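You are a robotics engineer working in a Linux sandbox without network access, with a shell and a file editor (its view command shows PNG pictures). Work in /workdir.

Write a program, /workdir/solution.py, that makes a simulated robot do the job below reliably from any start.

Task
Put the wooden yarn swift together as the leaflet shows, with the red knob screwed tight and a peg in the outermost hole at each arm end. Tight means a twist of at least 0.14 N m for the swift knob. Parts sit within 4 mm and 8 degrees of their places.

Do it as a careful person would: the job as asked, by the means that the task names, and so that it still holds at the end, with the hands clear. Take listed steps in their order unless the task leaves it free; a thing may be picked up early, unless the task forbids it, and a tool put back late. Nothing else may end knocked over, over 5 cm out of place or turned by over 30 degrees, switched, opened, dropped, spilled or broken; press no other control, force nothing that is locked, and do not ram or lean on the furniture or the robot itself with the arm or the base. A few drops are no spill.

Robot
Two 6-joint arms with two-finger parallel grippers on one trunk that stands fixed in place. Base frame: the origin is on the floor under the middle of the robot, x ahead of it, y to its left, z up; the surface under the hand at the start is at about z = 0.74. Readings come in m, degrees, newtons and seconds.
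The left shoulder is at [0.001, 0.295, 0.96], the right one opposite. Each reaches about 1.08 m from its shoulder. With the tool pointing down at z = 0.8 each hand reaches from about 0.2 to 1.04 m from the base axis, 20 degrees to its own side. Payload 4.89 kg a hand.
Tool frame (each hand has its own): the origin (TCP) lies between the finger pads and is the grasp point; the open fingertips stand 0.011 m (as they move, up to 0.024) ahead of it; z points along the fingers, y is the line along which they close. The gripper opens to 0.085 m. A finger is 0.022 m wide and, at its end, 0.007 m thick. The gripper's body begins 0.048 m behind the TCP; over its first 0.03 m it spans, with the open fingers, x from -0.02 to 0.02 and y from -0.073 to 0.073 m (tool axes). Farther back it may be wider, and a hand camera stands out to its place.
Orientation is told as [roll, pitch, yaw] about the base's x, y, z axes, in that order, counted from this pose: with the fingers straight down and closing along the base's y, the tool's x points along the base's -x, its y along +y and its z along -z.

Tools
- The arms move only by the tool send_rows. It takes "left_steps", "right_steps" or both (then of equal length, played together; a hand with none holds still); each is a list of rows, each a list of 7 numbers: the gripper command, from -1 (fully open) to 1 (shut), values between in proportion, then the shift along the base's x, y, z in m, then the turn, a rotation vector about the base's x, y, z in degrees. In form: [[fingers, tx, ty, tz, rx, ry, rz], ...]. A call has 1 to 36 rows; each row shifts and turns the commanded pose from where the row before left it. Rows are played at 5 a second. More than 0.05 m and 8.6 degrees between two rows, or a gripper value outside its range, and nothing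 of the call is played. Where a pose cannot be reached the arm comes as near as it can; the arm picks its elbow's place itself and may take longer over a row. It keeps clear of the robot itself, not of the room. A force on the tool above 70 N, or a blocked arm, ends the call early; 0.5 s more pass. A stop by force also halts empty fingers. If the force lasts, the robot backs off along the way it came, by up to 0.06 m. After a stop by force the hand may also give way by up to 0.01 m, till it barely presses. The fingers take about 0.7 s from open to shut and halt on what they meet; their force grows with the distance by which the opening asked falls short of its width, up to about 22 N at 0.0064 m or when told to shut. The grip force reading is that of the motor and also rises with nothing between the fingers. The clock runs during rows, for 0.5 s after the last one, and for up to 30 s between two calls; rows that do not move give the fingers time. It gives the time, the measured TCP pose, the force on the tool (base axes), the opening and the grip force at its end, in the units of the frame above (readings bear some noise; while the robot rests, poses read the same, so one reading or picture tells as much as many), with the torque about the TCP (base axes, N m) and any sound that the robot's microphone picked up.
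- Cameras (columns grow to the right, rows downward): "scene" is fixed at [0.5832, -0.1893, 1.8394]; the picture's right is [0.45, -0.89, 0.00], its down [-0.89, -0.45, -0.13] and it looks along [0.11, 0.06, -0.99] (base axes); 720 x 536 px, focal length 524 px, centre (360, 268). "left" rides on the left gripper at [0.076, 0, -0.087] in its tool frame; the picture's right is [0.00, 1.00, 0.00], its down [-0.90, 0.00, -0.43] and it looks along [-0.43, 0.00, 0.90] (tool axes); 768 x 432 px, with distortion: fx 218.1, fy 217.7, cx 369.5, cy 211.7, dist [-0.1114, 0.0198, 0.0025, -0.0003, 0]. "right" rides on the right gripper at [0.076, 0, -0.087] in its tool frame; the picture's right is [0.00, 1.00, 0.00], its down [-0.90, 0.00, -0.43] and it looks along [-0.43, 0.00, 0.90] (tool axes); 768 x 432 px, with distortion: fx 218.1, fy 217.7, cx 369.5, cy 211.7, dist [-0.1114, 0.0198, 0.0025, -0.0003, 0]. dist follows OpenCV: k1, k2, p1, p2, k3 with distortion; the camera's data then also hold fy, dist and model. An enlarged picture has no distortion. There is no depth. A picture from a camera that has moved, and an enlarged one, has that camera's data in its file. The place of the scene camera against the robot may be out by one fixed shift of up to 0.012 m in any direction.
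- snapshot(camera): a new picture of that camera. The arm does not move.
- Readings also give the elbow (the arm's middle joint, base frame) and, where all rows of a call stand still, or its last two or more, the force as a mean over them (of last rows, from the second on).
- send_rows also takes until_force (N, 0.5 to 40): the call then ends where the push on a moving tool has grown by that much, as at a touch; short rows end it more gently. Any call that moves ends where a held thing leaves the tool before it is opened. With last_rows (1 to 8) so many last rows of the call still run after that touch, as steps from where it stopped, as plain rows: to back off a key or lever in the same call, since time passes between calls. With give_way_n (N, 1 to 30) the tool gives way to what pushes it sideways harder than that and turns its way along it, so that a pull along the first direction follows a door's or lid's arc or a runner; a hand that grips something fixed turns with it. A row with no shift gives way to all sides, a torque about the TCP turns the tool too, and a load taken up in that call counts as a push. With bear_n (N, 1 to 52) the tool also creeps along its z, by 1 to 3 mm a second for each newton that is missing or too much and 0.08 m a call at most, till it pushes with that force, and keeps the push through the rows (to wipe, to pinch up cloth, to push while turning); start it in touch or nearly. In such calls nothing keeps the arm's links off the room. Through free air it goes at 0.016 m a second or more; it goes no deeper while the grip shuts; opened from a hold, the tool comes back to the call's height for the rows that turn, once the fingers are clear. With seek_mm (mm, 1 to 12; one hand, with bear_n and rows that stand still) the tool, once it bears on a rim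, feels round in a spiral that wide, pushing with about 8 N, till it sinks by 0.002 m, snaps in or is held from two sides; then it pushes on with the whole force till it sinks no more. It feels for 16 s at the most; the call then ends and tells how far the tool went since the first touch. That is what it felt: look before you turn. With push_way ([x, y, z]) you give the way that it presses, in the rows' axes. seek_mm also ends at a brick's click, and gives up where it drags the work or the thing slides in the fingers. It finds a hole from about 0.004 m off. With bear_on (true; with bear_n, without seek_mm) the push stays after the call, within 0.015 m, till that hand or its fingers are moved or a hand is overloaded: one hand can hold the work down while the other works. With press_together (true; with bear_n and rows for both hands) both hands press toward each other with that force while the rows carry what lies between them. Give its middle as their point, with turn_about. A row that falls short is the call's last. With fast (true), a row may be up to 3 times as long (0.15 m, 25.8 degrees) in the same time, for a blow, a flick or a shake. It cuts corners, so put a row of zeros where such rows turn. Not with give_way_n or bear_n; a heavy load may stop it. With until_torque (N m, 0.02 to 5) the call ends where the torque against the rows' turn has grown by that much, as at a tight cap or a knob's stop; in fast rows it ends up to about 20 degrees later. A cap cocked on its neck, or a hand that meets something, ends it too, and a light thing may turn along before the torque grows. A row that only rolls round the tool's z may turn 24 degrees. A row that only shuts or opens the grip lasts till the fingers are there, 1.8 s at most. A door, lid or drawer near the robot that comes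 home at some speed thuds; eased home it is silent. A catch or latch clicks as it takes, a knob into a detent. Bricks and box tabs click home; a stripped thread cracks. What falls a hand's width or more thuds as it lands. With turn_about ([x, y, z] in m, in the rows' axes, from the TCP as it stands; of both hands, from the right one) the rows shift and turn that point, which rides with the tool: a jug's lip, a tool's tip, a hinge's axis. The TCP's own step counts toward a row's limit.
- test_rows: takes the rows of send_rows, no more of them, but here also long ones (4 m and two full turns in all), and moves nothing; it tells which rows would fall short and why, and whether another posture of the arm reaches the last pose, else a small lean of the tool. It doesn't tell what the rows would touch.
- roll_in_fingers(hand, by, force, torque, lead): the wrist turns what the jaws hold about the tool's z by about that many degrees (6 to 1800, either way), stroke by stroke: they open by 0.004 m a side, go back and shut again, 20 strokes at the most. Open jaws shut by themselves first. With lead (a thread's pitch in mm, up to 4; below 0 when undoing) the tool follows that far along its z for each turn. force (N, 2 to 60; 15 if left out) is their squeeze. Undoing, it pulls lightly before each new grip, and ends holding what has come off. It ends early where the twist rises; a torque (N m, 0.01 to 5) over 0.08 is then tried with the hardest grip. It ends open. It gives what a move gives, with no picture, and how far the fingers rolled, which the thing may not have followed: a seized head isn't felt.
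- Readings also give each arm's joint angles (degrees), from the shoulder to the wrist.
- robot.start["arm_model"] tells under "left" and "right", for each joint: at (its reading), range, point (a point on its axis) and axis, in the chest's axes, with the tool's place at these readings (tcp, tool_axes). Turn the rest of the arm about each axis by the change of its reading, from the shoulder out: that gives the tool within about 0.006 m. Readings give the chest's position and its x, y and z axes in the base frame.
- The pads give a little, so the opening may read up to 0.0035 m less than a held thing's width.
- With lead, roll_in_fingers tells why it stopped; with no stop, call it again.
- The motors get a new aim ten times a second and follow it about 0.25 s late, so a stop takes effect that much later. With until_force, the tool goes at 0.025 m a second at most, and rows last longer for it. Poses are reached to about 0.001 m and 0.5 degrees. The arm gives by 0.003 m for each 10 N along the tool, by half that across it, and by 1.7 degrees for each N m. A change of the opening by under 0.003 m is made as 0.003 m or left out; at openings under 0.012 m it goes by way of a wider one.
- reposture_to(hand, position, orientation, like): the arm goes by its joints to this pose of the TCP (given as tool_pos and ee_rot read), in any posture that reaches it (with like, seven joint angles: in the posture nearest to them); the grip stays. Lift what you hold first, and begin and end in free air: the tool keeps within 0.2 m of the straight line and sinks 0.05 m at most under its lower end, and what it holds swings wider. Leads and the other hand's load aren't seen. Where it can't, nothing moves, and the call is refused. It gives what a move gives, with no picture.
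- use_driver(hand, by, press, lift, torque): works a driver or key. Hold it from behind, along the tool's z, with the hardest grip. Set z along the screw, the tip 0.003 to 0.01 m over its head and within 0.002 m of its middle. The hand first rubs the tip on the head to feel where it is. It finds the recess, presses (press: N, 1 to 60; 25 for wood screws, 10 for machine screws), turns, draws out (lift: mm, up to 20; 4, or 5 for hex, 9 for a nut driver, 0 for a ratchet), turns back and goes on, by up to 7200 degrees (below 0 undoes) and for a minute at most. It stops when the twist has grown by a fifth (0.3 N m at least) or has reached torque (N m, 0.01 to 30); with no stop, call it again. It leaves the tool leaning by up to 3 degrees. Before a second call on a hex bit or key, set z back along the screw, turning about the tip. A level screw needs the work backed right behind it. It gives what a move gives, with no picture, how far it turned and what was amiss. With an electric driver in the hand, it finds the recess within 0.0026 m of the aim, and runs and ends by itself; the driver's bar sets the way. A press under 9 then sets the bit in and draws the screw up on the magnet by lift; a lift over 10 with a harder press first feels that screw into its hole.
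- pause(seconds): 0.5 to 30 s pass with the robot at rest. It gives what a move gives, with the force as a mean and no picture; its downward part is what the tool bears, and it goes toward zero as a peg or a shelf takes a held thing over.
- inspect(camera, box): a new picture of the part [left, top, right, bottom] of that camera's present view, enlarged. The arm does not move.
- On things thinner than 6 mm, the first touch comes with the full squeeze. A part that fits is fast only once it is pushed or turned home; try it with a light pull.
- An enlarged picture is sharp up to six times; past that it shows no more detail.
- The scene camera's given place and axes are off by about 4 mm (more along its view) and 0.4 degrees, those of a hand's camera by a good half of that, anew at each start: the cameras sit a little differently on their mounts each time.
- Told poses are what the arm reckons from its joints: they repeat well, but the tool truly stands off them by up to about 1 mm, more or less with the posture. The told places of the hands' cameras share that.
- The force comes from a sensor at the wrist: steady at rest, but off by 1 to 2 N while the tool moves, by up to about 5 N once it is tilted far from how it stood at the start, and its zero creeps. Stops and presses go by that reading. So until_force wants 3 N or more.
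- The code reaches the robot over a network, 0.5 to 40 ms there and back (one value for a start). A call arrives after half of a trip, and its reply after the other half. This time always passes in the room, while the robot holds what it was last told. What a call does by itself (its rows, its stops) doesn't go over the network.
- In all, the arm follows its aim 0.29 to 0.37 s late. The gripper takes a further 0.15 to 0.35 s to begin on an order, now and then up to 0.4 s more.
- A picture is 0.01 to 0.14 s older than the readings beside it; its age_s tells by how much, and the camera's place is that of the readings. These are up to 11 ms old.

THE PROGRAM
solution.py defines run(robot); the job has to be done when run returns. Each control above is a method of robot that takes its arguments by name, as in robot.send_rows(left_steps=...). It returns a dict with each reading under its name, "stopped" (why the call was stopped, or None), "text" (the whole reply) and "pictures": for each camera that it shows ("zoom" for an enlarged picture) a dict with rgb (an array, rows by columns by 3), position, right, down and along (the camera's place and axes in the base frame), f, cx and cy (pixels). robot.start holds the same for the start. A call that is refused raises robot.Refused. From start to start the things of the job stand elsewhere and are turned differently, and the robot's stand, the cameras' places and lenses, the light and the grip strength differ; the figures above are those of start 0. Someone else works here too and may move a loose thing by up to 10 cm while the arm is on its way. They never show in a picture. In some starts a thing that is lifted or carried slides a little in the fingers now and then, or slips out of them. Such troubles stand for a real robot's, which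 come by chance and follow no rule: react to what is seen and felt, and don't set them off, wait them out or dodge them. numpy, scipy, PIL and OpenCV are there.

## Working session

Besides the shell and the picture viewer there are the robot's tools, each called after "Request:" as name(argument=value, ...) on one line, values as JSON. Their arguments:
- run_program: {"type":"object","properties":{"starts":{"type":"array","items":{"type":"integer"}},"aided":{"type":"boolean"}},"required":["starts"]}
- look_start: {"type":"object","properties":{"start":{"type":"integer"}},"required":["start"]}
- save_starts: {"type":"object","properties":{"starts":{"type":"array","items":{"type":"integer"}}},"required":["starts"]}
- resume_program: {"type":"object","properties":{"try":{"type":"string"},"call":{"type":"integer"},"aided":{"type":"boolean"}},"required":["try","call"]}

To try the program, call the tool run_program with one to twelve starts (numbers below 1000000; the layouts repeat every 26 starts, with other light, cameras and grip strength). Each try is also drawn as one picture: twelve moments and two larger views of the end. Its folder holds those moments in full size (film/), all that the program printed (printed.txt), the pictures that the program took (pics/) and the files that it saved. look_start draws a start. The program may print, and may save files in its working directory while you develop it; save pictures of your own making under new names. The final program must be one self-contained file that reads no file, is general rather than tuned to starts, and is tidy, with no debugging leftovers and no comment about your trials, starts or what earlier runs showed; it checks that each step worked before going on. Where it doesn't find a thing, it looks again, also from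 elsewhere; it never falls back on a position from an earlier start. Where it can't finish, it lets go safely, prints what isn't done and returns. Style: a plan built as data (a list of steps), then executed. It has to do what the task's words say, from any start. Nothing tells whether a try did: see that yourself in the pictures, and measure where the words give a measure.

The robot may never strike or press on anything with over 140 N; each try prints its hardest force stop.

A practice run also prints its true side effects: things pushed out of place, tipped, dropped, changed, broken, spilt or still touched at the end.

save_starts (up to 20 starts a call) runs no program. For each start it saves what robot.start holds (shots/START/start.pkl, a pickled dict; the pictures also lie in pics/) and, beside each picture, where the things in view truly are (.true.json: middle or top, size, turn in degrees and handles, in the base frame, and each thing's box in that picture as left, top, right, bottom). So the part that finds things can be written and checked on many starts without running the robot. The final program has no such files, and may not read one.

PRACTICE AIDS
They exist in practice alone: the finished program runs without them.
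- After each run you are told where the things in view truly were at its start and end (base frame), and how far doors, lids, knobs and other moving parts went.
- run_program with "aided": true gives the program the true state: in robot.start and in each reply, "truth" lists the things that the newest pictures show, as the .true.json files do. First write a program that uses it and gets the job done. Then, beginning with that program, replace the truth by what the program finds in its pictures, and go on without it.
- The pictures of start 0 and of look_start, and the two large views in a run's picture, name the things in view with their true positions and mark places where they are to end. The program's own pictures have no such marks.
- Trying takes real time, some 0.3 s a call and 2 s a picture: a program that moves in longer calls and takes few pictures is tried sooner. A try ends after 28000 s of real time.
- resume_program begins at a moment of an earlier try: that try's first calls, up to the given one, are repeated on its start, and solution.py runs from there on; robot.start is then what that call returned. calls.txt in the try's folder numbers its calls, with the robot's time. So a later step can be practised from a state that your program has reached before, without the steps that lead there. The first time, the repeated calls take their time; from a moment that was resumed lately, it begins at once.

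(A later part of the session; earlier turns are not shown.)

```bash
cd /workdir; sed -n 298,335p src/h_steps.py; cat src/g_looking.py
```

```text
            pose = shifted(tool, (ahead * forward + np.cross(UP, ahead) * sideways) * MM)
            eye = (pose @ hand.camera)[:3, 3]
            hidden = gripper_shape(hand.width).hides(pose, marks, eye)
            hidden |= hand.held.shape.hides(pose @ hand.hold, marks, eye)
            if not hidden.any() and np.isfinite(hand.strain(pose)) and self.room_on_way(hand, [pose]) > 8 * MM:
                return self.travel(hand, pose)
        self.travel(hand, tool)

    def sight_hole(self, hand, seat):
        """Fit the end of an arm, which may sag or rise, to a close-up. Returns the picture and the hole's place."""
        arm, mouth = self.bench.one(seat.on), raised(self.place_of(seat), seat.entry)
        view = hand.close_up(middle_of(WASHER, mouth, 30 * MM))
        end, best = arm.pose @ level(seat.out, 0, 0), Fit(None, 0.0, {})
        for tilt in (0, 1.2, -1.2, 2.4, -2.4):
            guess = nudge(arm.pose, (0, 0, 0, 0, tilt, 0)) @ level(seat.out, 0, 0)
            fit = locate([view], group(end, [(arm.shape, arm.pose)]), guess, 14 * MM, 4, 2 if tilt else 0.5,
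                         self.bench.near(mouth, arm))
            best = max(best, fit, key=lambda fit: fit.score)
            if best.score > 0.85:
                break
        if best.score < 0.4:
            raise Trouble("the end of the arm is not where it was")
        self.bench.shift(self.bench.rotor(), end, level(*best.pose[:2, 3], end[2, 3], yaw_of(best.pose)))
        return view, best.pose[:3, 3] + UP * (TABLE + seat.height - end[2, 3])

    def sight_pin(self, hand, seat):
        """Fit the swift and then its pin to a close-up. Returns the picture and the place of the pin."""
        foot = self.bench.one(PIN_FOOT)
        top = max(thing.pose[2, 3] + thing.shape.height for thing in self.bench.swift())
        view = hand.close_up(np.vstack([middle_of(SPACER, level(*foot.pose[:2, 3], top - SPACER.height), 20 * MM),
                                        apply(foot.pose, PIN.hull()[-8:] * (4, 4, 1))]))
        if not self.fit_swift([view], 8 * MM, 3):
            raise Trouble("the swift is not where it was")
        fit = refine([view], PIN, foot.pose, (1, 1, 0.3, 0, 0, 0), 1.2 * MM, self.bench.near(foot.pose, foot))
        return view, (*(fit.pose if fit.score > 0.4 else foot.pose)[:2, 3], TABLE + seat.height)

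    def sight_seat(self, hand, seat):
        """A close-up of a seat, and where exactly a part has to sit by that picture."""


# ---------------------------------------------------------------- moving about and looking

# Bars of one size: the one with its notch on top, and the one with its notch underneath.
LOOKALIKES = {shape: pair for pair in ((LOWER_ARM, UPPER_ARM), (PIN_FOOT, CROSS_FOOT)) for shape in pair}

# Where the hand cameras look the table over from: x, y for the left, y for the right, z, yaw for the left.
LOOKOUTS = [(0.63, 0.14, -0.40, 1.17, 0), (0.70, 0.24, -0.50, 1.13, -25), (0.66, 0.05, -0.31, 1.10, 20)]

# Views that show up a camera's mount: the tool's spin and lean, where in the picture the bar lies, and how far off.
CHECK_VIEWS = [(0, 0, 0, -0.3, 0.17), (-100, 0, 0.8, -0.6, 0.15), (0, -25, -0.8, 0, 0.2), (0, 25, -0.8, -0.6, 0.15),
               (100, 25, 0.8, -0.6, 0.15), (100, -25, 0.8, 0, 0.2)]

# Where in the picture a fallen thing lies in the views that are taken of it.
SEEK_VIEWS = [(0.55, 0.05), (0, -0.4), (-0.55, 0.05)]

# How far a travelling hand keeps off things.
BERTH = 14 * MM

PARKED = {"left": (0.50, 0.52, 1.05), "right": (0.50, -0.68, 1.05)}


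class Looker:
    """Moves the hands about over the bench and finds out where things are."""

    def __init__(self, robot):
        self.robot, self.bench = robot, Bench()
        self.hands = [Hand(robot, name) for name in ("left", "right")]
        self.berth = BERTH

    def other(self, hand):
        return self.hands[hand is self.hands[0]]

    def room_on_way(self, hand, path):
        """How near the gripper and its load come to anything along a path."""
        rooms = [self.bench.room(hand, pose, max(hand.opening, hand.width), hand.held) for pose in path]
        if hand.held:
            rooms += [self.bench.room_for(hand.held, pose @ hand.hold) for pose in path]
        return min(rooms)

    def kept_low(self, hand, path, lowest):
        """The path, let down toward some height along the stretches where there is ample room under it."""
        dips = np.zeros(len(path))
        for i, pose in enumerate(path):
            for dip in np.arange(12 * MM, pose[2, 3] - lowest, 12 * MM):
                if self.room_on_way(hand, [raised(pose, -dip)]) < self.berth + 14 * MM:
                    break
                dips[i] = dip
        return [raised(pose, -dips[max(i - 3, 0):i + 4].min()) for i, pose in enumerate(path)]

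    def cross(self, hand, target):
        """Rise no higher than is needed to pass over things, cross, and come down to the target."""
        lowest = min(hand.aim[2, 3], target[2, 3])
        for floor in lowest + np.arange(0, 0.25, 0.012):
            start, end = (hand.drawn_in(raised(pose, max(0.0, floor - pose[2, 3]))) for pose in (hand.aim, target))
            path = [start, *hand.between(start, end, 12 * MM, 3)]
            if self.room_on_way(hand, path) > self.berth:
                break
        if hand.held:
            path = self.kept_low(hand, path, lowest)
            hand.move(*path[:-1:2], path[-1], target, pace=25 * MM)
        else:
            hand.move(start, end, target, pace=45 * MM)

    def travel(self, hand, target):
        """Cross to a target once the other hand is out of the way."""
        self.park(self.other(hand))
        self.cross(hand, target)

    def park(self, hand):
        place = tool_pose(PARKED[hand.name])
        if apart(hand.aim, place) > 0.02:
            self.cross(hand, place)

    def look_over(self, lookout):
        """Map the table from a pair of wide pictures."""
        x, *ys, z, yaw = lookout
        for hand, y, side in zip(self.hands, ys, (1, -1)):
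            if (hand.aim[1, 3] - y) * side < -0.05:
                self.park(hand)
        for hand, y, side in zip(self.hands, ys, (1, -1)):
            tool = tool_pose((0, 0, 0), side * yaw, 10)
            hand.opening = WIDEST
            self.cross(hand, shifted(tool, np.array((x, y, z)) - (tool @ hand.camera)[:3, 3]))
        table = TableMap([hand.overview() for hand in self.hands])
        if self.bench.map:
            table.top = self.bench.map.top
        self.bench.map = table

    def verify(self, thing, guess):
        """Fit a thing to the wide pictures near a guess, and judge that by a close-up and against its lookalike."""
        shapes, others = LOOKALIKES.get(thing.shape, [thing.shape]), self.bench.near(guess, thing)
        views, turn_reach = self.bench.map.views_of(guess), 0 if thing.shape.round else 4
        wide = {shape: locate(views, shape, guess, 14 * MM, turn_reach, 3, others) for shape in shapes}
        if wide[thing.shape].score < 0.2:
            return wide[thing.shape]
        hand = min(self.hands, key=lambda hand: apart(hand.pose, guess))
        view = hand.close_up(middle_of(thing.shape, wide[thing.shape].pose, 15 * MM))
        close = {shape: locate([view], shape, wide[shape].pose, 4 * MM, turn_reach / 4, 3, others) for shape in shapes}
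        scores = {shape: min((wide[shape].score + 2 * fit.score) / 3, fit.score + 0.1) for shape, fit in close.items()}
        likeliest = max(shapes, key=lambda shape: scores[shape] + 0.3 * close[shape].marks.get("lip", 0.35))
        pose = close[thing.shape].pose
        return Fit(level(*pose[:2, 3], TABLE, yaw_of(pose)), scores[thing.shape] * (likeliest is thing.shape), {})

    def find(self, thing):
        """Look for a loose thing where it last was and then wherever its colour shows."""
        guesses = [] if thing.pose is None else [level(*thing.pose[:2, 3], TABLE, yaw_of(thing.pose))]
        guesses += self.bench.map.patches(thing.shape, 3, taken=self.bench.besides(thing))
        best = Fit(None, 0.0, {})
        for guess in guesses:
            if thing.shape is RACK and guess[0, 0] < 0:
                guess = guess @ level(0, 0, 0, 180)
            best = max(best, self.verify(thing, guess), key=lambda fit: fit.score)
            if best.score > 0.62:
                break
        if best.score > 0.45:
            thing.pose = best.pose
        return best.score > 0.45

    def view_from(self, hand, point, spin, lean, *sight, distance):
        """The tool's pose with a point at some place in the camera's picture, so far off or as much more as is safe."""
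        tool = tool_pose((0, 0, 0), hand.posture(tool_pose(point))[1] + spin, lean)
        tool = shifted(tool, point - apply(tool @ hand.camera, unit(np.array([*sight, 1])) * distance))
        while self.bench.room(hand, tool, WIDEST) < 20 * MM:
            tool = raised(tool, 15 * MM)
        return tool

    def seek_near(self, thing, guess):
        """Look from three sides at a place where a thing may lie any way round."""
        shape, reach = thing.shape, (90 if thing.shape.round else 45) * MM
        point = np.array([*apply(guess, shape.middle)[:2], TABLE + 30 * MM])
        hand = min(self.hands, key=lambda hand: overreach(hand, point, 0))
        half = shape.size[:2] / 2 + reach
        corners = apply(level(*point, yaw_of(guess)), list(itertools.product(*zip(-half, half), (-0.03, 0.05))))
        views = []
        for sight in SEEK_VIEWS:
            self.travel(hand, hand.drawn_in(self.view_from(hand, point, 0, 0, *sight, distance=0.3)))
            views.append(hand.close_up(corners))
        return locate_fallen(views, shape, guess, reach, self.bench.besides(thing))

    def seek(self, thing):
        """Look for a fallen thing where its colour shows and where it last was, and then where it seemed likeliest."""
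        shape, best = thing.shape, Fit(thing.pose, 0.0, {})
        size = shape.size[[2, 1]] if shape is PEG else shape.size[:2]
        patches = self.bench.map.patches(RACK if shape is WASHER else shape, 2, size, self.bench.besides(thing))
        guesses = sorted(patches + [thing.pose],
                         key=lambda guess: apart(guess, thing.pose) + 0.12 * (guess is thing.pose))
        for guess in guesses + [None]:
            best = max(best, self.seek_near(thing, best.pose if guess is None else guess), key=lambda fit: fit.score)
            if best.score > 0.72:
                break
        if best.score > 0.55:
            thing.racked = thing.racked and np.linalg.norm((best.pose - thing.pose)[:3, 3]) < 4 * MM
            thing.pose = best.pose
        return best.score > 0.55

    def find_rack(self):
        """What stands in the rack goes along with it."""
        rack = self.bench.one(RACK)
        before = rack.pose
        if self.find(rack) and before is None:
            for shape, places in ((PEG, RACK_PEGS), (WASHER, RACK_WASHERS)):
                for thing, place in zip((thing for thing in self.bench.things if thing.shape is shape), places):
                    thing.pose, thing.racked = rack.pose @ place, True
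        elif before is not None:
            self.bench.shift([thing for thing in self.bench.things if thing.racked], before, rack.pose)

    def fit_body(self, views, things, reach, turn_reach):
        """Fit some parts of the swift as one body. Returns how well they show."""
        base = self.bench.one(PIN_FOOT).pose
        body = group(base, [(thing.shape, thing.pose) for thing in things])
        fit = locate(views, body, base, reach, turn_reach, 1.0, self.bench.near(base, *things))
        if fit.score > 0.35:
            self.bench.shift(things, base, level(*fit.pose[:2, 3], TABLE, yaw_of(fit.pose)))
        return fit.score

    def fit_swift(self, views, reach, turn_reach):
        """Fit what has been put together; its arms can turn against its feet. Returns whether it shows."""
        swift, rotor = self.bench.swift(), self.bench.rotor()
        found = self.fit_body(views, swift, reach, turn_reach) > (0.35 if len(swift) > 1 else 0.6)
        if found and rotor:
            for things in (rotor, [thing for thing in swift if thing not in rotor]):
                self.fit_body(views, things, MM, turn_reach + 8)
        return found

    def survey(self):
        """Find everything, from further lookouts if something does not show from the first. Returns what is missing."""
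        bench, foot = self.bench, self.bench.one(PIN_FOOT)
        wanted = [thing for thing in bench.things if not thing.seated and thing.shape is not LEAFLET]
        for lookout in LOOKOUTS:
            self.look_over(lookout)
            if bench.one(LEAFLET).pose is None:
                bench.one(LEAFLET).pose = bench.map.find_leaflet(View(self.robot.start["pictures"]["scene"])).pose
            if bench.swift():
                views = bench.map.views_of(foot.pose)
                found = self.fit_swift(views, 12 * MM, 4) or self.fit_swift(views, 0.11, 30)
                if not found and bench.swift() == [foot]:
                    foot.doubt("has been upset")
                    wanted.insert(0, foot)
            for thing in wanted:
                if thing.shape is RACK:
                    self.find_rack()
                elif thing.pose is None:
                    self.find(thing)
                elif not thing.racked:
                    thing.doubted = thing.doubted or not thing.flat or not self.find(thing)
            for thing in wanted:
                thing.doubted = thing.doubted and not self.seek(thing)
            wanted = [thing for thing in wanted if not thing.known]
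            if not wanted:
                break
        return wanted

    def check_camera(self, hand, thing):
        """Work out how a camera sits on its mount, and how high its arm takes the table to be, from views of a bar."""
        views = []
        for *way, distance in CHECK_VIEWS:
            tool = self.view_from(hand, apply(thing.pose, UP * thing.shape.height), *way, distance=distance)
            if np.isfinite(hand.strain(tool)):
                self.travel(hand, tool)
                views.append(hand.close_up(middle_of(thing.shape, thing.pose, 8 * MM)))
        mount, fits = calibrate(views, thing.shape, thing.pose, self.bench.near(thing.pose, thing))
        if sum(fit.score > 0.6 for fit in fits) < 4:
            raise Trouble(f"the {thing.name} did not show well enough to check the {hand.name} camera")
        hand.correct(mount, UP * (TABLE - fits[0].pose[2, 3]))

    def check_cameras(self):
        bars = [self.bench.one(shape) for shape in (LOWER_ARM, UPPER_ARM, CROSS_FOOT)]
        for hand in self.hands:
            self.check_camera(hand, min(bars, key=lambda bar: abs(overreach(hand, bar.pose[:3, 3], 0.6))))

    def look_at(self, hand, thing, reach=12 * MM):
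        """Find a thing in a close-up near its last known place. Returns whether it is there."""
        shape, pose = thing.shape, thing.pose
        view = hand.close_up(middle_of(shape, pose, reach))
        if thing.tumbled:
            pose = level(*apply(pose, shape.middle), yaw_of(pose))
            shape = group(pose, [(shape, thing.pose)])
        fit = locate([view], shape, pose, reach, 0 if shape.round else 3, 1.0, self.bench.near(pose, thing))
        if fit.score > 0.45:
            self.bench.shift([thing], pose, fit.pose)
        return fit.score > 0.45

    def measure_hold(self, hand):
        """See how the held thing sits between the pads: it can slide and tip there, but hardly twist."""
        thing = hand.held
        shape, guess = thing.shape, hand.pose @ hand.hold
        shank = apply(guess, PEG.hull()[:32] * (2, 2, 1.6) - UP * 25 * MM)
        view = hand.close_up(shank if shape is PEG else middle_of(shape, guess, 5 * MM))
        guess, others = view.tool @ hand.hold, self.bench.near(guess, thing)
        spread = np.array([5, 0.5, 2.5, 0.8, 5, 0 if shape.round else 0.8])

        def merit(fit):
            """A slide along the line of sight hardly shows, so an unexpected pose has to fit clearly better."""
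            return fit.score - 0.12 * ramp(np.linalg.norm((fit.pose - guess)[:3, 3]), 1.5 * MM, 3.5 * MM)

        fit = refine([view], shape, guess, spread, 2.5 * MM, others)
        for sunk in np.arange(0, {PEG: 30, SPACER: 15, KNOB: 15}.get(shape, 5), 5) * MM:
            if merit(fit) < (0.8 if shape is PEG else 0.7):
                slid = search([view], shape, raised(guess, -sunk), (15 * MM, 1.5 * MM), 0, others)
                fit = max(fit, refine([view], shape, slid, spread, 3 * MM, others), key=merit)
        if abs((inverse(guess) @ fit.pose)[2, 3]) < 1.5 * MM:
            tipped = not shape.round or slant(inverse(guess) @ fit.pose) > 3
            firm = refine([view], shape, fit.pose, spread * (1, 1, 0, tipped, tipped, 1), 1.5 * MM, others, prior=guess)
            fit = firm if shape.round or firm.score > fit.score - 0.1 else fit
        if fit.score > 0.4:
            hand.hold = inverse(view.tool) @ fit.pose
        thing.pose = hand.pose @ hand.hold
```

```bash
cd /workdir; cat src/f_bench.py; cat scratch/t43.py; cat scratch/hook.py
```

```text
# ---------------------------------------------------------------- what is where

class Thing:
    """A part or a fixture. Once it is doubted, its pose only tells where it was last."""

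    def __init__(self, name, shape, pose=None):
        self.name, self.shape, self.pose = name, shape, pose
        self.taken_from, self.seat = [], None
        self.seated, self.racked, self.doubted = False, False, False

    def doubt(self, what):
        """Have the thing looked for anew. Returns the trouble to raise."""
        self.seated, self.doubted = False, True
        return Trouble(f"the {self.name} {what}")

    def settle_at(self, pose):
        self.pose, self.seated, self.doubted = pose, True, False

    @property
    def known(self):
        return self.pose is not None and not self.doubted

    @property
    def flat(self):
        """Whether it lies on the table, the right way up."""
        return slant(self.pose) < 3 and abs(self.pose[2, 3] - TABLE) < 3 * MM

    @property
    def low(self):
        return not self.racked and self.pose[2, 3] < TABLE + 12 * MM

    @property
    def tumbled(self):
        return slant(self.pose) > (4 if self.shape is WASHER else 10 if self.shape.round else 45)


def twins(shape, pose):
    """The poses in which a thing looks the same as in this one and is gripped along a level line."""
    poses = [pose @ level(0, 0, 0, yaw) for yaw in range(0, 360, 10 if shape.round else 180)]
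    return [twin for twin in poses if abs(twin[2, 1]) < 0.15 or not shape.round]


def middle_of(shape, pose, margin=0.0):
    """Points round the part of a thing that a close-up has to show."""
    half = np.minimum(shape.size[:2] / 2, 0.11 if shape is RACK else 0.03) + margin
    return apply(pose, list(itertools.product((-half[0], half[0]), (-half[1], half[1]), (0, shape.height))))


class Bench:
    """The table, the things on it and the room between them."""

    def __init__(self):
        kit = [("rack", RACK), ("lower arm", LOWER_ARM), ("upper arm", UPPER_ARM), ("cross foot", CROSS_FOOT),
               ("pin foot", PIN_FOOT), ("knob", KNOB), ("spacer", SPACER), ("leaflet", LEAFLET)]
        self.things = [Thing(*entry) for entry in kit + [("washer", WASHER)] * 2 + [("peg", PEG)] * 4]
        self.map = None

    def one(self, shape):
        return next(thing for thing in self.things if thing.shape is shape)

    def besides(self, *left_out):
        """Shape and pose of each thing whose place is known, except these."""
        return [(thing.shape, thing.pose) for thing in self.things if thing.known and thing not in left_out]

    def near(self, pose, *left_out):
        """The things that may show beside or in front of something at a pose."""
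        return [(shape, place) for shape, place in self.besides(*left_out) if shape.distance(place, pose[:3, 3]) < 0.13]

    def shift(self, things, old, new):
        """Things that move as one went from an old pose to a new one."""
        for thing in things:
            thing.pose = new @ inverse(old) @ thing.pose

    def swift(self):
        return [thing for thing in self.things if thing.seated]

    def rotor(self):
        """The arms and the pegs in them."""
        return [thing for thing in self.swift() if thing.shape in (LOWER_ARM, UPPER_ARM, PEG)]

    def gap(self, balls, *left_out):
        """The least distance between some balls and the things."""
        middle = balls[:, :3].mean(0)
        extent = np.linalg.norm(balls[:, :3] - middle, axis=1).max() + 0.1
        return min([0.05] + [np.min(shape.distance(pose, balls[:, :3]) - balls[:, 3])
                             for shape, pose in self.besides(*left_out) if shape.distance(pose, middle) < extent])

    def room(self, hand, tool, opening, *left_out):
        """How near an arm and its gripper come to anything. The fingertips may go right down to the table."""
        gripper, links = hand.hulls(tool, opening)
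        balls = np.vstack([gripper, links])
        above = balls[:, 2] - balls[:, 3] - TABLE
        if above.min() <= 0:
            return 0.0
        return min(self.gap(gripper, *left_out), self.gap(links, *left_out), above[balls[:, 3] > 0].min() - 5 * MM)

    def room_for(self, thing, pose):
        """How near a carried thing comes to anything else."""
        points = apply(pose, thing.shape.hull())
        return min(self.gap(np.pad(points, ((0, 0), (0, 1))), thing), points[:, 2].min() - TABLE)


# ---------------------------------------------------------------- ways to grip

HOVER = 45 * MM
DRAWN_BACK = pose_of((0, 0, -70 * MM))

# The tool's pose in the thing's axes, the opening of the fingers on it, and how awkward that is.
Grip = namedtuple("Grip", "tool width cost")

# The height at which the pads meet a thing, how far the fingertips reach below that, and the least height of the tips.
PADS = {SPACER: (14, 9, 3), KNOB: (15, 8, 3), WASHER: (1.5, 3, -4), PEG: (74, 23.5, 0)}

# How far the tool may lean either way in a grip that puts a round thing on the swift.
LEANS = {SPACER: (-35, 35), KNOB: (0, 0), WASHER: (-10, 10), PEG: (0, 35)}


def pitched_grip(shape, lean, pads, offset=0.0):
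    """A grip across the thing's y, with the tool leaning about the line along which the fingers close."""
    height, depth, lowest = np.array(pads) * MM
    slope = np.radians(abs(lean))
    depth = min(depth, (height - lowest - 11 * MM * np.sin(slope)) / np.cos(slope))
    tool = nudge(tool_pose((offset, 0, height), 0, lean), (0, 0, depth - reach_of_fingers(shape.size[1]), 0, 0, 0))
    return Grip(tool, shape.size[1], abs(lean) / 12)


def tumbled_grips(shape, pose):
    """Grips on a round thing that lies tilted, on its side or on its head: across it, or else on its two ends."""
    height, depth = PADS[shape][0], -1.5 if shape is WASHER else 6
    heights = (70, 50, 30, 85) if shape is PEG else [height]
    for at, way, lean in itertools.product(heights, (0, 180), (0, 20, -20, 35, -35, -45, -55)):
        point = apply(pose, UP * at * MM)
        grip = pitched_grip(shape, lean, ((point[2] - TABLE) / MM, depth, 0.8))
        if at > 60 or shape is not PEG or lean == 0:
            yield grip._replace(tool=inverse(pose) @ level(*point[:2], TABLE, yaw_of(pose) + way) @ grip.tool,
                                cost=grip.cost + abs(at - height) / 15)
    if shape in (SPACER, KNOB) and abs(slant(pose) - 90) < 10:
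        middle = apply(pose, shape.middle)
        grip = pitched_grip(Shape(shape.size[[0, 2, 1]] / MM), 0, (0, 4, -10))
        for way in (90, 270):
            yield grip._replace(tool=inverse(pose) @ level(*middle, yaw_of(pose) + way) @ grip.tool, cost=4)


def bar_grips(shape, ways):
    """Grips on an upright bar, each so far from its middle and with so much lean."""
    pads = (shape.height / MM / 2 + 2, shape.height / MM / 2 - 2, 3)
    return [pitched_grip(shape, lean, pads, offset * MM) for offset, lean in ways]


def rolled_grips(shape, quarters):
    """A grip from above on either half of a bar that lies rolled by so many quarter turns; the camera is outermost."""
    box = Shape((shape.size[[0, 2, 1]] if quarters % 2 else shape.size) / MM)
    frame, (grip,) = box.posed(shape.middle, turn((-90 * quarters, 0, 0))), bar_grips(box, [(-38, 0)])
    return [grip._replace(tool=frame @ level(0, 0, 0, yaw) @ grip.tool) for yaw in (0, 180)]


def grips_of(thing, loose):
    """The grips with which a thing can be put on the swift or, if loose, merely be moved."""
    shape = thing.shape
    if thing.tumbled and shape is WASHER and thing.low:
        return []
    if thing.tumbled:
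        return list(tumbled_grips(shape, thing.pose)) if shape.round else rolled_grips(shape, quarters_of(thing.pose))
    if shape is WASHER and not thing.racked:
        return [pitched_grip(shape, 0, (1.5, -1.5, 0))]
    if shape.round:
        least, most = LEANS[shape] if not loose or shape in (WASHER, PEG) else (-55, 35)
        return [pitched_grip(shape, lean, PADS[shape]) for lean in (0, 10, -10, 18, -18, 26, -26, 35, -35, -45, -55)
                if least <= lean <= most]
    return bar_grips(shape, [(35, 0), (35, 12), (35, -12)] + [(-38, 0), (-38, 15), (-38, 28), (38, -28)] * loose)


def presses_on(shape):
    """Ways to set both fingertips on top of a bar, so as to slide it."""
    opening = 60 * MM
    for lean, twist in itertools.product((0, 18, 32, -32, -45, -55), (0, 12, -12)):
        tool = tool_pose((0, 0, 0), 90 + twist, lean)
        corner = apply(tool, (np.sign(lean) * 11 * MM, 0, reach_of_fingers(opening) + MM))
        yield Grip(shifted(tool, UP * shape.height - corner), opening, abs(lean) / 20 + abs(twist) / 12)


Stance = namedtuple("Stance", "cost pose opening")


def best_stance(bench, hand, thing, poses, tool, width, lift=HOVER):
    """Of several poses for a thing, the one where the hand has most reach and room, and the opening to use."""
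    strains = [hand.strain(pose @ tool) + hand.strain(raised(pose @ tool, lift)) for pose in poses]
    best = Stance(np.inf, None, None)
    for index in np.argsort(strains):
        if strains[index] >= best.cost:
            break
        low = poses[index] @ tool
        for margin in np.array([7, 4.5, 2.5]) * MM:
            opening = width + 2 * margin
            room = min(bench.room(hand, raised(low, height), gap, thing)
                       for height, gap in ((1.4 * MM, width), (0, opening), (0.02, opening), (0.045, opening)))
            cost = strains[index] + 6 * ramp(min(room, margin), 7 * MM, 0) ** 2 + ramp(room, 15 * MM, 0)
            if room > 1.5 * MM and cost < best.cost:
                best = Stance(cost, poses[index], opening)
            if room > margin:
                break
    return best


def meeting_pose(shape, tools):
    """Where in the air two hands can best grip a bar at once, given each one's tool pose in the bar's axes."""
    def cost(pose):
        first, second = (np.vstack(hand.hulls(pose @ tool, WIDEST)) for hand, tool in tools.items())
        gap = np.min(np.linalg.norm(first[:, None, :3] - second[:, :3], axis=-1) - first[:, 3:] - second[:, 3])
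        strain = sum(hand.strain(pose @ tool) + hand.strain(pose @ tool @ DRAWN_BACK) for hand, tool in tools.items())
        return strain - 15 * pose[0, 3] + 100 * (gap < 25 * MM)

    ahead, up = np.array([1, 0, 0]), unit(sum(tool[:3, 2] for tool in tools.values()) * (0, -1, -1))
    rotation = np.stack([ahead, np.cross(up, ahead), up])
    return min((shape.posed((x, 0, TABLE + 0.21), turn(UP * yaw) @ rotation)
                for x in (0.7, 0.65, 0.6, 0.55) for yaw in range(0, 360, 15)), key=cost)


# ---------------------------------------------------------------- where to build

# How many of the bars are on the swift by the time that a part is picked up; for other things, all of them.
BARS_BEFORE = {PIN_FOOT: 0, CROSS_FOOT: 1, SPACER: 2, LOWER_ARM: 2, UPPER_ARM: 3}


def footprint_gap(shape, pose, points):
    """The distance, seen from above, from points to a thing."""
    if shape.round:
        return np.linalg.norm(points[..., :2] - apply(pose, shape.middle)[:2], axis=-1) - shape.size[0] / 2
    local = (points[..., :2] - pose[:2, 3]) @ pose[:2, :2]
    if shape is LEAFLET:
        local = local - (LEAFLET.size[0] / 2, 0)
    return np.linalg.norm(np.maximum(np.abs(local) - shape.size[:2] / 2, 0), axis=-1)


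def spine(shape, places, yaw=0.0):
    """For places (x, y, yaw), points along the middle line of a thing that lies there."""
    half = (shape.size[0] - shape.size[1]) / 2 + 6 * MM * (not shape.round)
    angles = np.radians(places[:, 2] + yaw)
    steps = np.linspace(-half, half, 1 + int(half / 0.012))
    return places[:, None, :2] + steps[:, None] * np.stack([np.cos(angles), np.sin(angles)], 1)[:, None]


def overreach(hand, points, reach):
    """How much farther than so far from the arm's base some points lie."""
    return np.linalg.norm(points[..., :2] - hand.base[:2], axis=-1) - reach


def places_on(bench, step, yaws):
    front, right, left = bench.map.top
    return np.array(list(itertools.product(np.arange(front, front + 0.42, step), np.arange(right, left, step), yaws)))


def choose_site(bench, hands):
    """The best spots to build on, each with the loose things that would be in the way there."""
    foot, rack = bench.one(PIN_FOOT), bench.one(RACK)
    places = np.vstack([[*foot.pose[:2, 3], yaw_of(foot.pose)], places_on(bench, 0.01, np.arange(0, 180, 7.5))])
    far = np.max([overreach(hand, places, 0.85) for hand in hands], 0)
    moved = (np.arange(len(places)) > 0)[far < 0.035]
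    places, far = places[far < 0.035], far[far < 0.035]
    bars = [(shape, spine(shape, places, yaw)) for shape, yaw in YAWS.items()]
    pegger = min(hands, key=lambda hand: overreach(hand, rack.pose[:3, 3], 0))
    farthest = np.max([overreach(pegger, points, 0.90).max(1) for _, points in bars[2:]], 0)
    inside = np.min([bench.map.inside(points).min(1) - shape.size[1] / 2 for shape, points in bars[:2]], 0)
    costs = 1.0 * moved + 2 * ramp(far, 0, 0.035) ** 2 + 3 * ramp(farthest, 0, 0.13) + 2 * ramp(inside, 0.05, 0.01) ** 2
    costs += ramp(np.min([bench.map.inside(points).min(1) for _, points in bars[2:]], 0), 0.04, -0.04)
    costs[(farthest > 0.13) | (inside < 0.008)] = np.inf
    blocked = {}
    for thing in (thing for thing in bench.things if thing is not foot and not thing.racked):
        gap = np.min([footprint_gap(thing.shape, thing.pose, points).min(1) - shape.size[1] / 2
                      for shape, points in bars[:BARS_BEFORE.get(thing.shape)]], 0)
        least = 0.03 if thing.shape in (RACK, LEAFLET) else 0.018
        crowding = 1.5 * ramp(gap, least + 0.035, least) ** 2
        blocked[thing] = gap < least
        costs += np.where(blocked[thing], np.inf if thing.shape in (RACK, LEAFLET) else 4 - thing.shape.round, crowding)
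    return [(level(*places[i, :2], TABLE, places[i, 2]), [thing for thing in blocked if blocked[thing][i]])
            for i in np.argsort(costs)[:400:10] if np.isfinite(costs[i])]


def outline_at(site, thing):
    """The bars of the swift that a loose thing has to keep out of the way of."""
    bars = list(YAWS.items())[:BARS_BEFORE.get(thing.shape)]
    return [] if site is None else [(shape, site @ level(0, 0, 0, yaw)) for shape, yaw in bars]


def free_spots(bench, hands, thing, kept_free):
    """Places to put a thing down, away from other things and from what is kept free, the handiest first."""
    shape = thing.shape
    places = places_on(bench, 0.015, [0] if shape.round else np.arange(0, 180, 10))
    places = places[np.min([overreach(hand, places, 0.86) for hand in hands], 0) < 0]
    points, half = spine(shape, places), shape.size[1:].max() / 2 if shape.round else shape.size[1] / 2
    gap = np.min([footprint_gap(*other, points).min(1) for other in bench.besides(thing) + kept_free], 0) - half
    inside = bench.map.inside(points).min(1) - half
    costs = 3 * ramp(gap, 0.06, 0.02) ** 2 + 2 * ramp(inside, 0.06, 0.01) ** 2 \
        + 3 * np.linalg.norm(places[:, :2] - thing.pose[:2, 3], axis=1)
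    costs[(gap < 0.02) | (inside < 0.01)] = np.inf
    return [level(*places[i, :2], TABLE, places[i, 2]) for i in np.argsort(costs)[:60:6] if np.isfinite(costs[i])]


def slides_of(bench, hands, thing):
    """Straight shifts that bring a far bar near, the best first, each with the things that lie in its way."""
    shape, found = thing.shape, []
    for way, length in itertools.product(range(100, 270, 10), np.arange(0.02, 0.25, 0.01)):
        places = np.array([[*(thing.pose[:3, 3] + along(way) * step)[:2], yaw_of(thing.pose)]
                           for step in np.arange(0.01, length + MM, 0.01)])
        far = min(overreach(hand, places[-1], 0.89) for hand in hands)
        if far < 0.025:
            gaps = {other: footprint_gap(other.shape, other.pose, spine(shape, places)).min() - shape.size[1] / 2
                    for other in bench.things if other.known and other is not thing and not other.racked}
            blockers = [other for other, gap in gaps.items() if gap < 8 * MM]
            if not any(other.seated or other.shape in (RACK, LEAFLET) for other in blockers):
                crowding = sum(ramp(gap, 0.03, 8 * MM) for gap in gaps.values())
                cost = 10 * length + ramp(far, 0, 0.025) + crowding + 2 * len(blockers)
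                found.append((cost, along(way) * length, blockers))
    return [entry[1:] for entry in sorted(found, key=lambda entry: entry[0])]
import pickle,glob,sys,numpy as np
def yaw(p): return np.degrees(np.arctan2(p[1,0],p[0,0]))
for d in sorted(glob.glob('/workdir/runs/060*'))+sorted(glob.glob('/workdir/runs/05[67]*')):
    out=[]
    for k in range(9,19):
        try: s=pickle.load(open(f'{d}/state{k}.pkl','rb'))
        except FileNotFoundError: continue
        T={t['name']:t for t in s['things']}
        if T['lower arm']['seated']: out.append(f"{k}:{(yaw(T['lower arm']['pose'])-yaw(T['pin foot']['pose']))%180-45:+.1f}")
    print(d.split('/')[-1],' '.join(out))


# ======== DEV HOOK ========
import pickle, time, os, sys
np.set_printoptions(precision=1, suppress=True, linewidth=200)
_LOG = open('log.txt', 'w')
def log(*a, out=False):
    print(*a, file=_LOG, flush=True)
    if out: print(*a)
def _ps(p): return f"{p[:3,3]*1000} yaw {yaw_of(p):.1f} sl {min(slant(p),180-slant(p)):.1f}"
_NAMES = {v: k for k, v in list(globals().items()) if isinstance(v, Shape)}
_SEEN = set()
class _Proxy:
    def __init__(s, r): s.r = r; s.n = 0; s.pics = 0; s.start = r.start; s.Refused = r.Refused; s.t = 0; s.drop = None; s.step = 0
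    def __getattr__(s, name):
        f = getattr(s.r, name)
        def call(**k):
            s.n += 1; rep = f(**k); s.t = rep.get('t', s.t)
            for p in rep.get('pictures', {}).values(): p['no'] = s.n
            h = k.get('hand') or k.get('camera') or ('left' if 'left_steps' in k else 'right')
            if name in ('inspect', 'snapshot'): log(f'#{s.n} {name} {h} {k.get("box","")}')
            elif h + '_tool_pos' in rep:
                rows = k.get(h + '_steps', []); o = {a: b for a, b in k.items() if not a.endswith('_steps')}
                log(f'#{s.n} t{s.t} {name[:4]} {h[0]} {len(rows)}r d{np.sum(rows,0)[1:4]*1000 if rows else ""} {o or ""} -> {np.array(rep[h+"_tool_pos"])*1000} {rep[h+"_ee_rot"]} w{rep[h+"_width"]*1000:.1f} F{rep[h+"_force"]} T{rep[h+"_torque"]} {rep["stopped"] or ""} {rep.get("sound","")} e{rep[h+"_joint angles"][3]}')
                txt = ' | '.join(l for l in rep['text'].split('\n') if l.strip() and 'joints allow' not in l and not l.startswith(('left_', 'right_', 'chest', 't:')))
                if txt not in _SEEN and not rep['stopped'] or name != 'send_rows' or any(k in txt.lower() for k in ('sound', 'heard', 'short', 'reach')): log('   TEXT', txt)
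                _SEEN.add(txt)
            return rep
        def dropping(**k):
            key = s.drop and s.drop['hand'].name + '_steps'
            if not s.drop or key not in k: return call(**k)
            if not s.drop['hand'].held: s.drop = None; return call(**k)
            if s.drop['skip'] > 0: s.drop['skip'] -= 1; return call(**k)
            d, s.drop = s.drop, None
            rows = k[key]; n = int(d['share'] * len(rows)); g = 1 - 2 * (d['hand'].width + 0.016) / 0.085
            log(f"   INJECT drop of {d['hand'].held.name} at row {n} of {len(rows)}", out=True)
            call(**{key: (rows[:n] + [[g, *r[1:]] for r in rows[n:n + 4]] + [[g, 0, 0, 0, 0, 0, 0]] * 3)[:36]}, **{a: b for a, b in k.items() if a == 'until_force'})
            call(**{key: [[g, 0, 0, 0, 0, 0, 0]]})
            rep = call(**{key: [[1, 0, 0, 0, 0, 0, 0]]}); rep['stopped'] = 'injected'
            return rep
        return dropping if name == 'send_rows' else call
_vi = View.__init__
def _vinit(self, picture, *a, **k):
    _vi(self, picture, *a, **k); self.no = picture.get('no', 0)
    self.meta = {k: v for k, v in picture.items() if k != 'rgb'}; self.meta['sum'] = int(np.asarray(picture['rgb']).astype(np.int64).sum())
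_gs = gripper_shape
def gripper_shape(w):
    s = _gs(w); s.w = w; return s
def _enc(sh): return _NAMES.get(sh) or (('grip', sh.w) if hasattr(sh, 'w') else [(_enc(m.shape), m.pose) for m in sh.pieces])
_REC = open('fits.pkl', 'wb')
View.__init__ = _vinit
_count = [0]
def _draw(view, shape, pose, others, name):
    im = view.rgb.astype(np.uint8).copy()
    e, px, n = view.edges(shape, pose, others)
    for p, q, k in zip(px, n, e.kinds):
        cv2.line(im, tuple(((p + q * 1.5) * 16).astype(int)), tuple(((p + q * 5) * 16).astype(int)), [(255,255,0),(0,255,0),(0,255,255),(255,0,255),(0,128,255)][k], 1, cv2.LINE_AA, 4)
    cv2.imwrite(name, im[..., ::-1], [cv2.IMWRITE_JPEG_QUALITY, 85])
_refine = refine
def refine(views, shape, guess, spread, play=2 * MM, others=(), prior=None):
    fit = _refine(views, shape, guess, spread, play, others, prior)
    if sys._getframe(1).f_code.co_name == 'polished': return fit
    nm = _NAMES.get(shape, 'GROUP'); _count[0] += 1
    fr = sys._getframe(1); loc = fr.f_locals if fr.f_code.co_name == 'locate' else None
    pickle.dump(dict(n=_count[0], caller=(fr.f_back if loc else fr).f_code.co_name, views=[(v.meta, v.pose, [(_enc(a), b) for a, b in v.blockers]) for v in views], shape=_enc(shape), guess=guess, spread=spread, play=play,
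        others=[(_enc(a), b) for a, b in others], prior=prior, fit=tuple(fit), locate={k: loc[k] for k in ('guess', 'reach', 'turn_reach', 'height')} if loc else None), _REC); _REC.flush()
    log(f'   fit{_count[0]} {nm} #{views[0].no} {_ps(fit.pose)} d{(fit.pose-guess)[:3,3]*1000} score {fit.score:.2f} ' + ' '.join(f'{k}:{v:.2f}' for k, v in sorted(fit.marks.items())))
    if views[0].distortion is None and shape is not LEAFLET: _draw(views[0], shape, fit.pose, others, f'f{_count[0]:03d}_{nm}.jpg')
    return fit
_lf = locate_fallen; _SEEKS = open('seeks.pkl', 'wb')
def locate_fallen(views, shape, guess, reach, others):
    t = time.process_time(); fit = _lf(views, shape, guess, reach, others); _count[0] += 1; nm = _NAMES[shape]
    pickle.dump(dict(n=_count[0], views=[(v.meta, v.pose, [(_enc(a), b) for a, b in v.blockers]) for v in views], shape=nm, guess=guess, reach=reach, others=[(_enc(a), b) for a, b in others], fit=tuple(fit)), _SEEKS); _SEEKS.flush()
    log(f'   SEEK{_count[0]} {nm} guess {guess[:2,3]*1000} -> ' + (f'{_ps(fit.pose)} tilt {slant(fit.pose):.0f} score {fit.score:.2f}' if fit.pose is not None else 'none'), f'{time.process_time()-t:.0f}s', out=True)
    for i, v in enumerate(views): _draw(v, shape, guess if fit.pose is None else fit.pose, others, f's{_count[0]:03d}_{i}_{nm}.jpg')
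    return fit
_cal = calibrate
def calibrate(views, shape, guess, others):
    m, fits = _cal(views, shape, guess, others)
    log('   CALIB', m[:3,3]*1000, np.round(turn_between(np.eye(3), m[:3,:3]), 2).tolist(), 'bar', _ps(fits[0].pose), [round(f.score, 2) for f in fits])
    return m, fits
def _wrap(cls, name, show):
    f = getattr(cls, name)
    def g(self, *a, **k):
        t = time.time(); r = f(self, *a, **k); show(self, a, r, time.time() - t); return r
    setattr(cls, name, g)
_wrap(Handler, 'choose_grip', lambda s, a, r, t: log(f'   GRIP {t:.1f}s', (r[0].name, r[1].name, 'cost', round(r[2].cost, 1), round(r[3].cost, 1), 'open', round(r[3].opening*1000), _ps(r[3].pose @ r[2].tool)) if r else None))
_wrap(Handler, 'lower', lambda s, a, r, t: log(f'   LOWER left {r*1000:.1f} of {a[2]*1000:.0f}', out=False))
_wrap(Looker, 'measure_hold', lambda s, a, r, t: log('   HOLD', a[0].hold[:3,3]*1000, turn_between(DOWN, a[0].hold[:3,:3])))
_SEATS = [p[2] for p in PLAN if len(p) > 2 and isinstance(p[2], Seat)] + OUTER_HOLES
def _save(w, name):
    r = w.robot; views = w.bench.map.views if w.bench.map else []
    st = dict(step=r.step, top=w.bench.map.top if w.bench.map else None, site=w.site, call=r.n,
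              things=[{k: _SEATS.index(v) if k == 'seat' and v else v for k, v in t.__dict__.items() if k != 'shape'} for t in w.bench.things],
              hands=[dict(aim=h.aim, opening=h.opening, mount=h.mount, offset=h.offset, camera=h.camera, hold=h.hold, held=w.bench.things.index(h.held) if h.held else None) for h in w.hands])
    pickle.dump(st, open(name, 'wb'))
def _load(robot, run_dir, k):
    st = pickle.load(open(f'{run_dir}/state{k}.pkl', 'rb')); s0 = pickle.load(open(f'{run_dir}/start.pkl', 'rb'))
    now = robot.start; robot.start = s0; w = Worker(robot); robot.n = st['call']
    pickle.dump(s0, open('start.pkl', 'wb'))
    w.site = st['site']
    w.bench.map = TableMap.__new__(TableMap); w.bench.map.top = st['top']; w.bench.map.views = []
    for t, d in zip(w.bench.things, st['things']):
        t.__dict__.update(d); t.seat = None if t.seat is None else _SEATS[t.seat]
        if not isinstance(t.taken_from, list): t.taken_from = []
    robot.step = st.get('step', k) if isinstance(k, str) else k
    for h, d in zip(w.hands, st['hands']):
        h.__dict__.update(d); h.held = None if d['held'] is None else w.bench.things[d['held']]; h.pose = h.aim; h.width = h.opening
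        if h.name + '_tool_pos' in now: h.read(now)
    return w
_print = print
def print(*a, **k):
    if a and isinstance(a[0], str) and a[0].startswith('Trouble') and 'file' not in k: _print(*a, file=_LOG, flush=True)
    _print(*a, **k)
_rec = Worker.recover
def _recover(self):
    _save(self, f'staterec{self.robot.n}.pkl'); log(f'== RECOVER call {self.robot.n} t {self.robot.t}', out=True); _rec(self)
Worker.recover = _recover
_wrap(Worker, 'twist_in', lambda s, a, r, t: log(f'   TWIST {r} left {((a[0].pose @ a[0].hold)[2,3]-0.791)*1000:.1f}', out=not r))
_wrap(Worker, 'wrench', lambda s, a, r, t: log(f'   WRENCH {r:.2f}', out=True))
_wrap(Looker, 'verify', lambda s, a, r, t: log(f'   VERIFY {a[0].name} {r.score:.2f}'))
RESUME = None; _DONE = []
def run(robot):
    import traceback
    robot = _Proxy(robot); t0 = time.time()
    if RESUME: w = _load(robot, *RESUME)
    else:
        pickle.dump(dict(robot.start), open('start.pkl', 'wb')); w = Worker(robot)
    try:
        for k, (name, action, *details) in enumerate(PLAN):
            if k < robot.step: continue
            robot.step = k
            if RESUME and isinstance(RESUME[1], str) and not _DONE:
                def action(w, *d, inner=action):
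                    if not _DONE: _DONE.append(1); w.recover()
                    return inner(w, *d)
            if 'before' in globals() and before(w, k) == 'stop': break
            _save(w, f'state{k}.pkl'); log(f'== {k} {name} (call {robot.n}, t {robot.t}, real {time.time()-t0:.0f})')
            w.carry_out(action, details)
        _save(w, f'state{len(PLAN)}.pkl'); log(f'== end {len(PLAN)} (call {robot.n}, t {robot.t}, real {time.time()-t0:.0f})', out=True)
        if 'extra' in globals(): extra(w)
        else: w.stand_down()
    except Exception:
        log(traceback.format_exc()); log(f'FAILED in step {k} call {robot.n}:', traceback.format_exc().strip().split('\n')[-1], out=True)
        w.stand_down()
```

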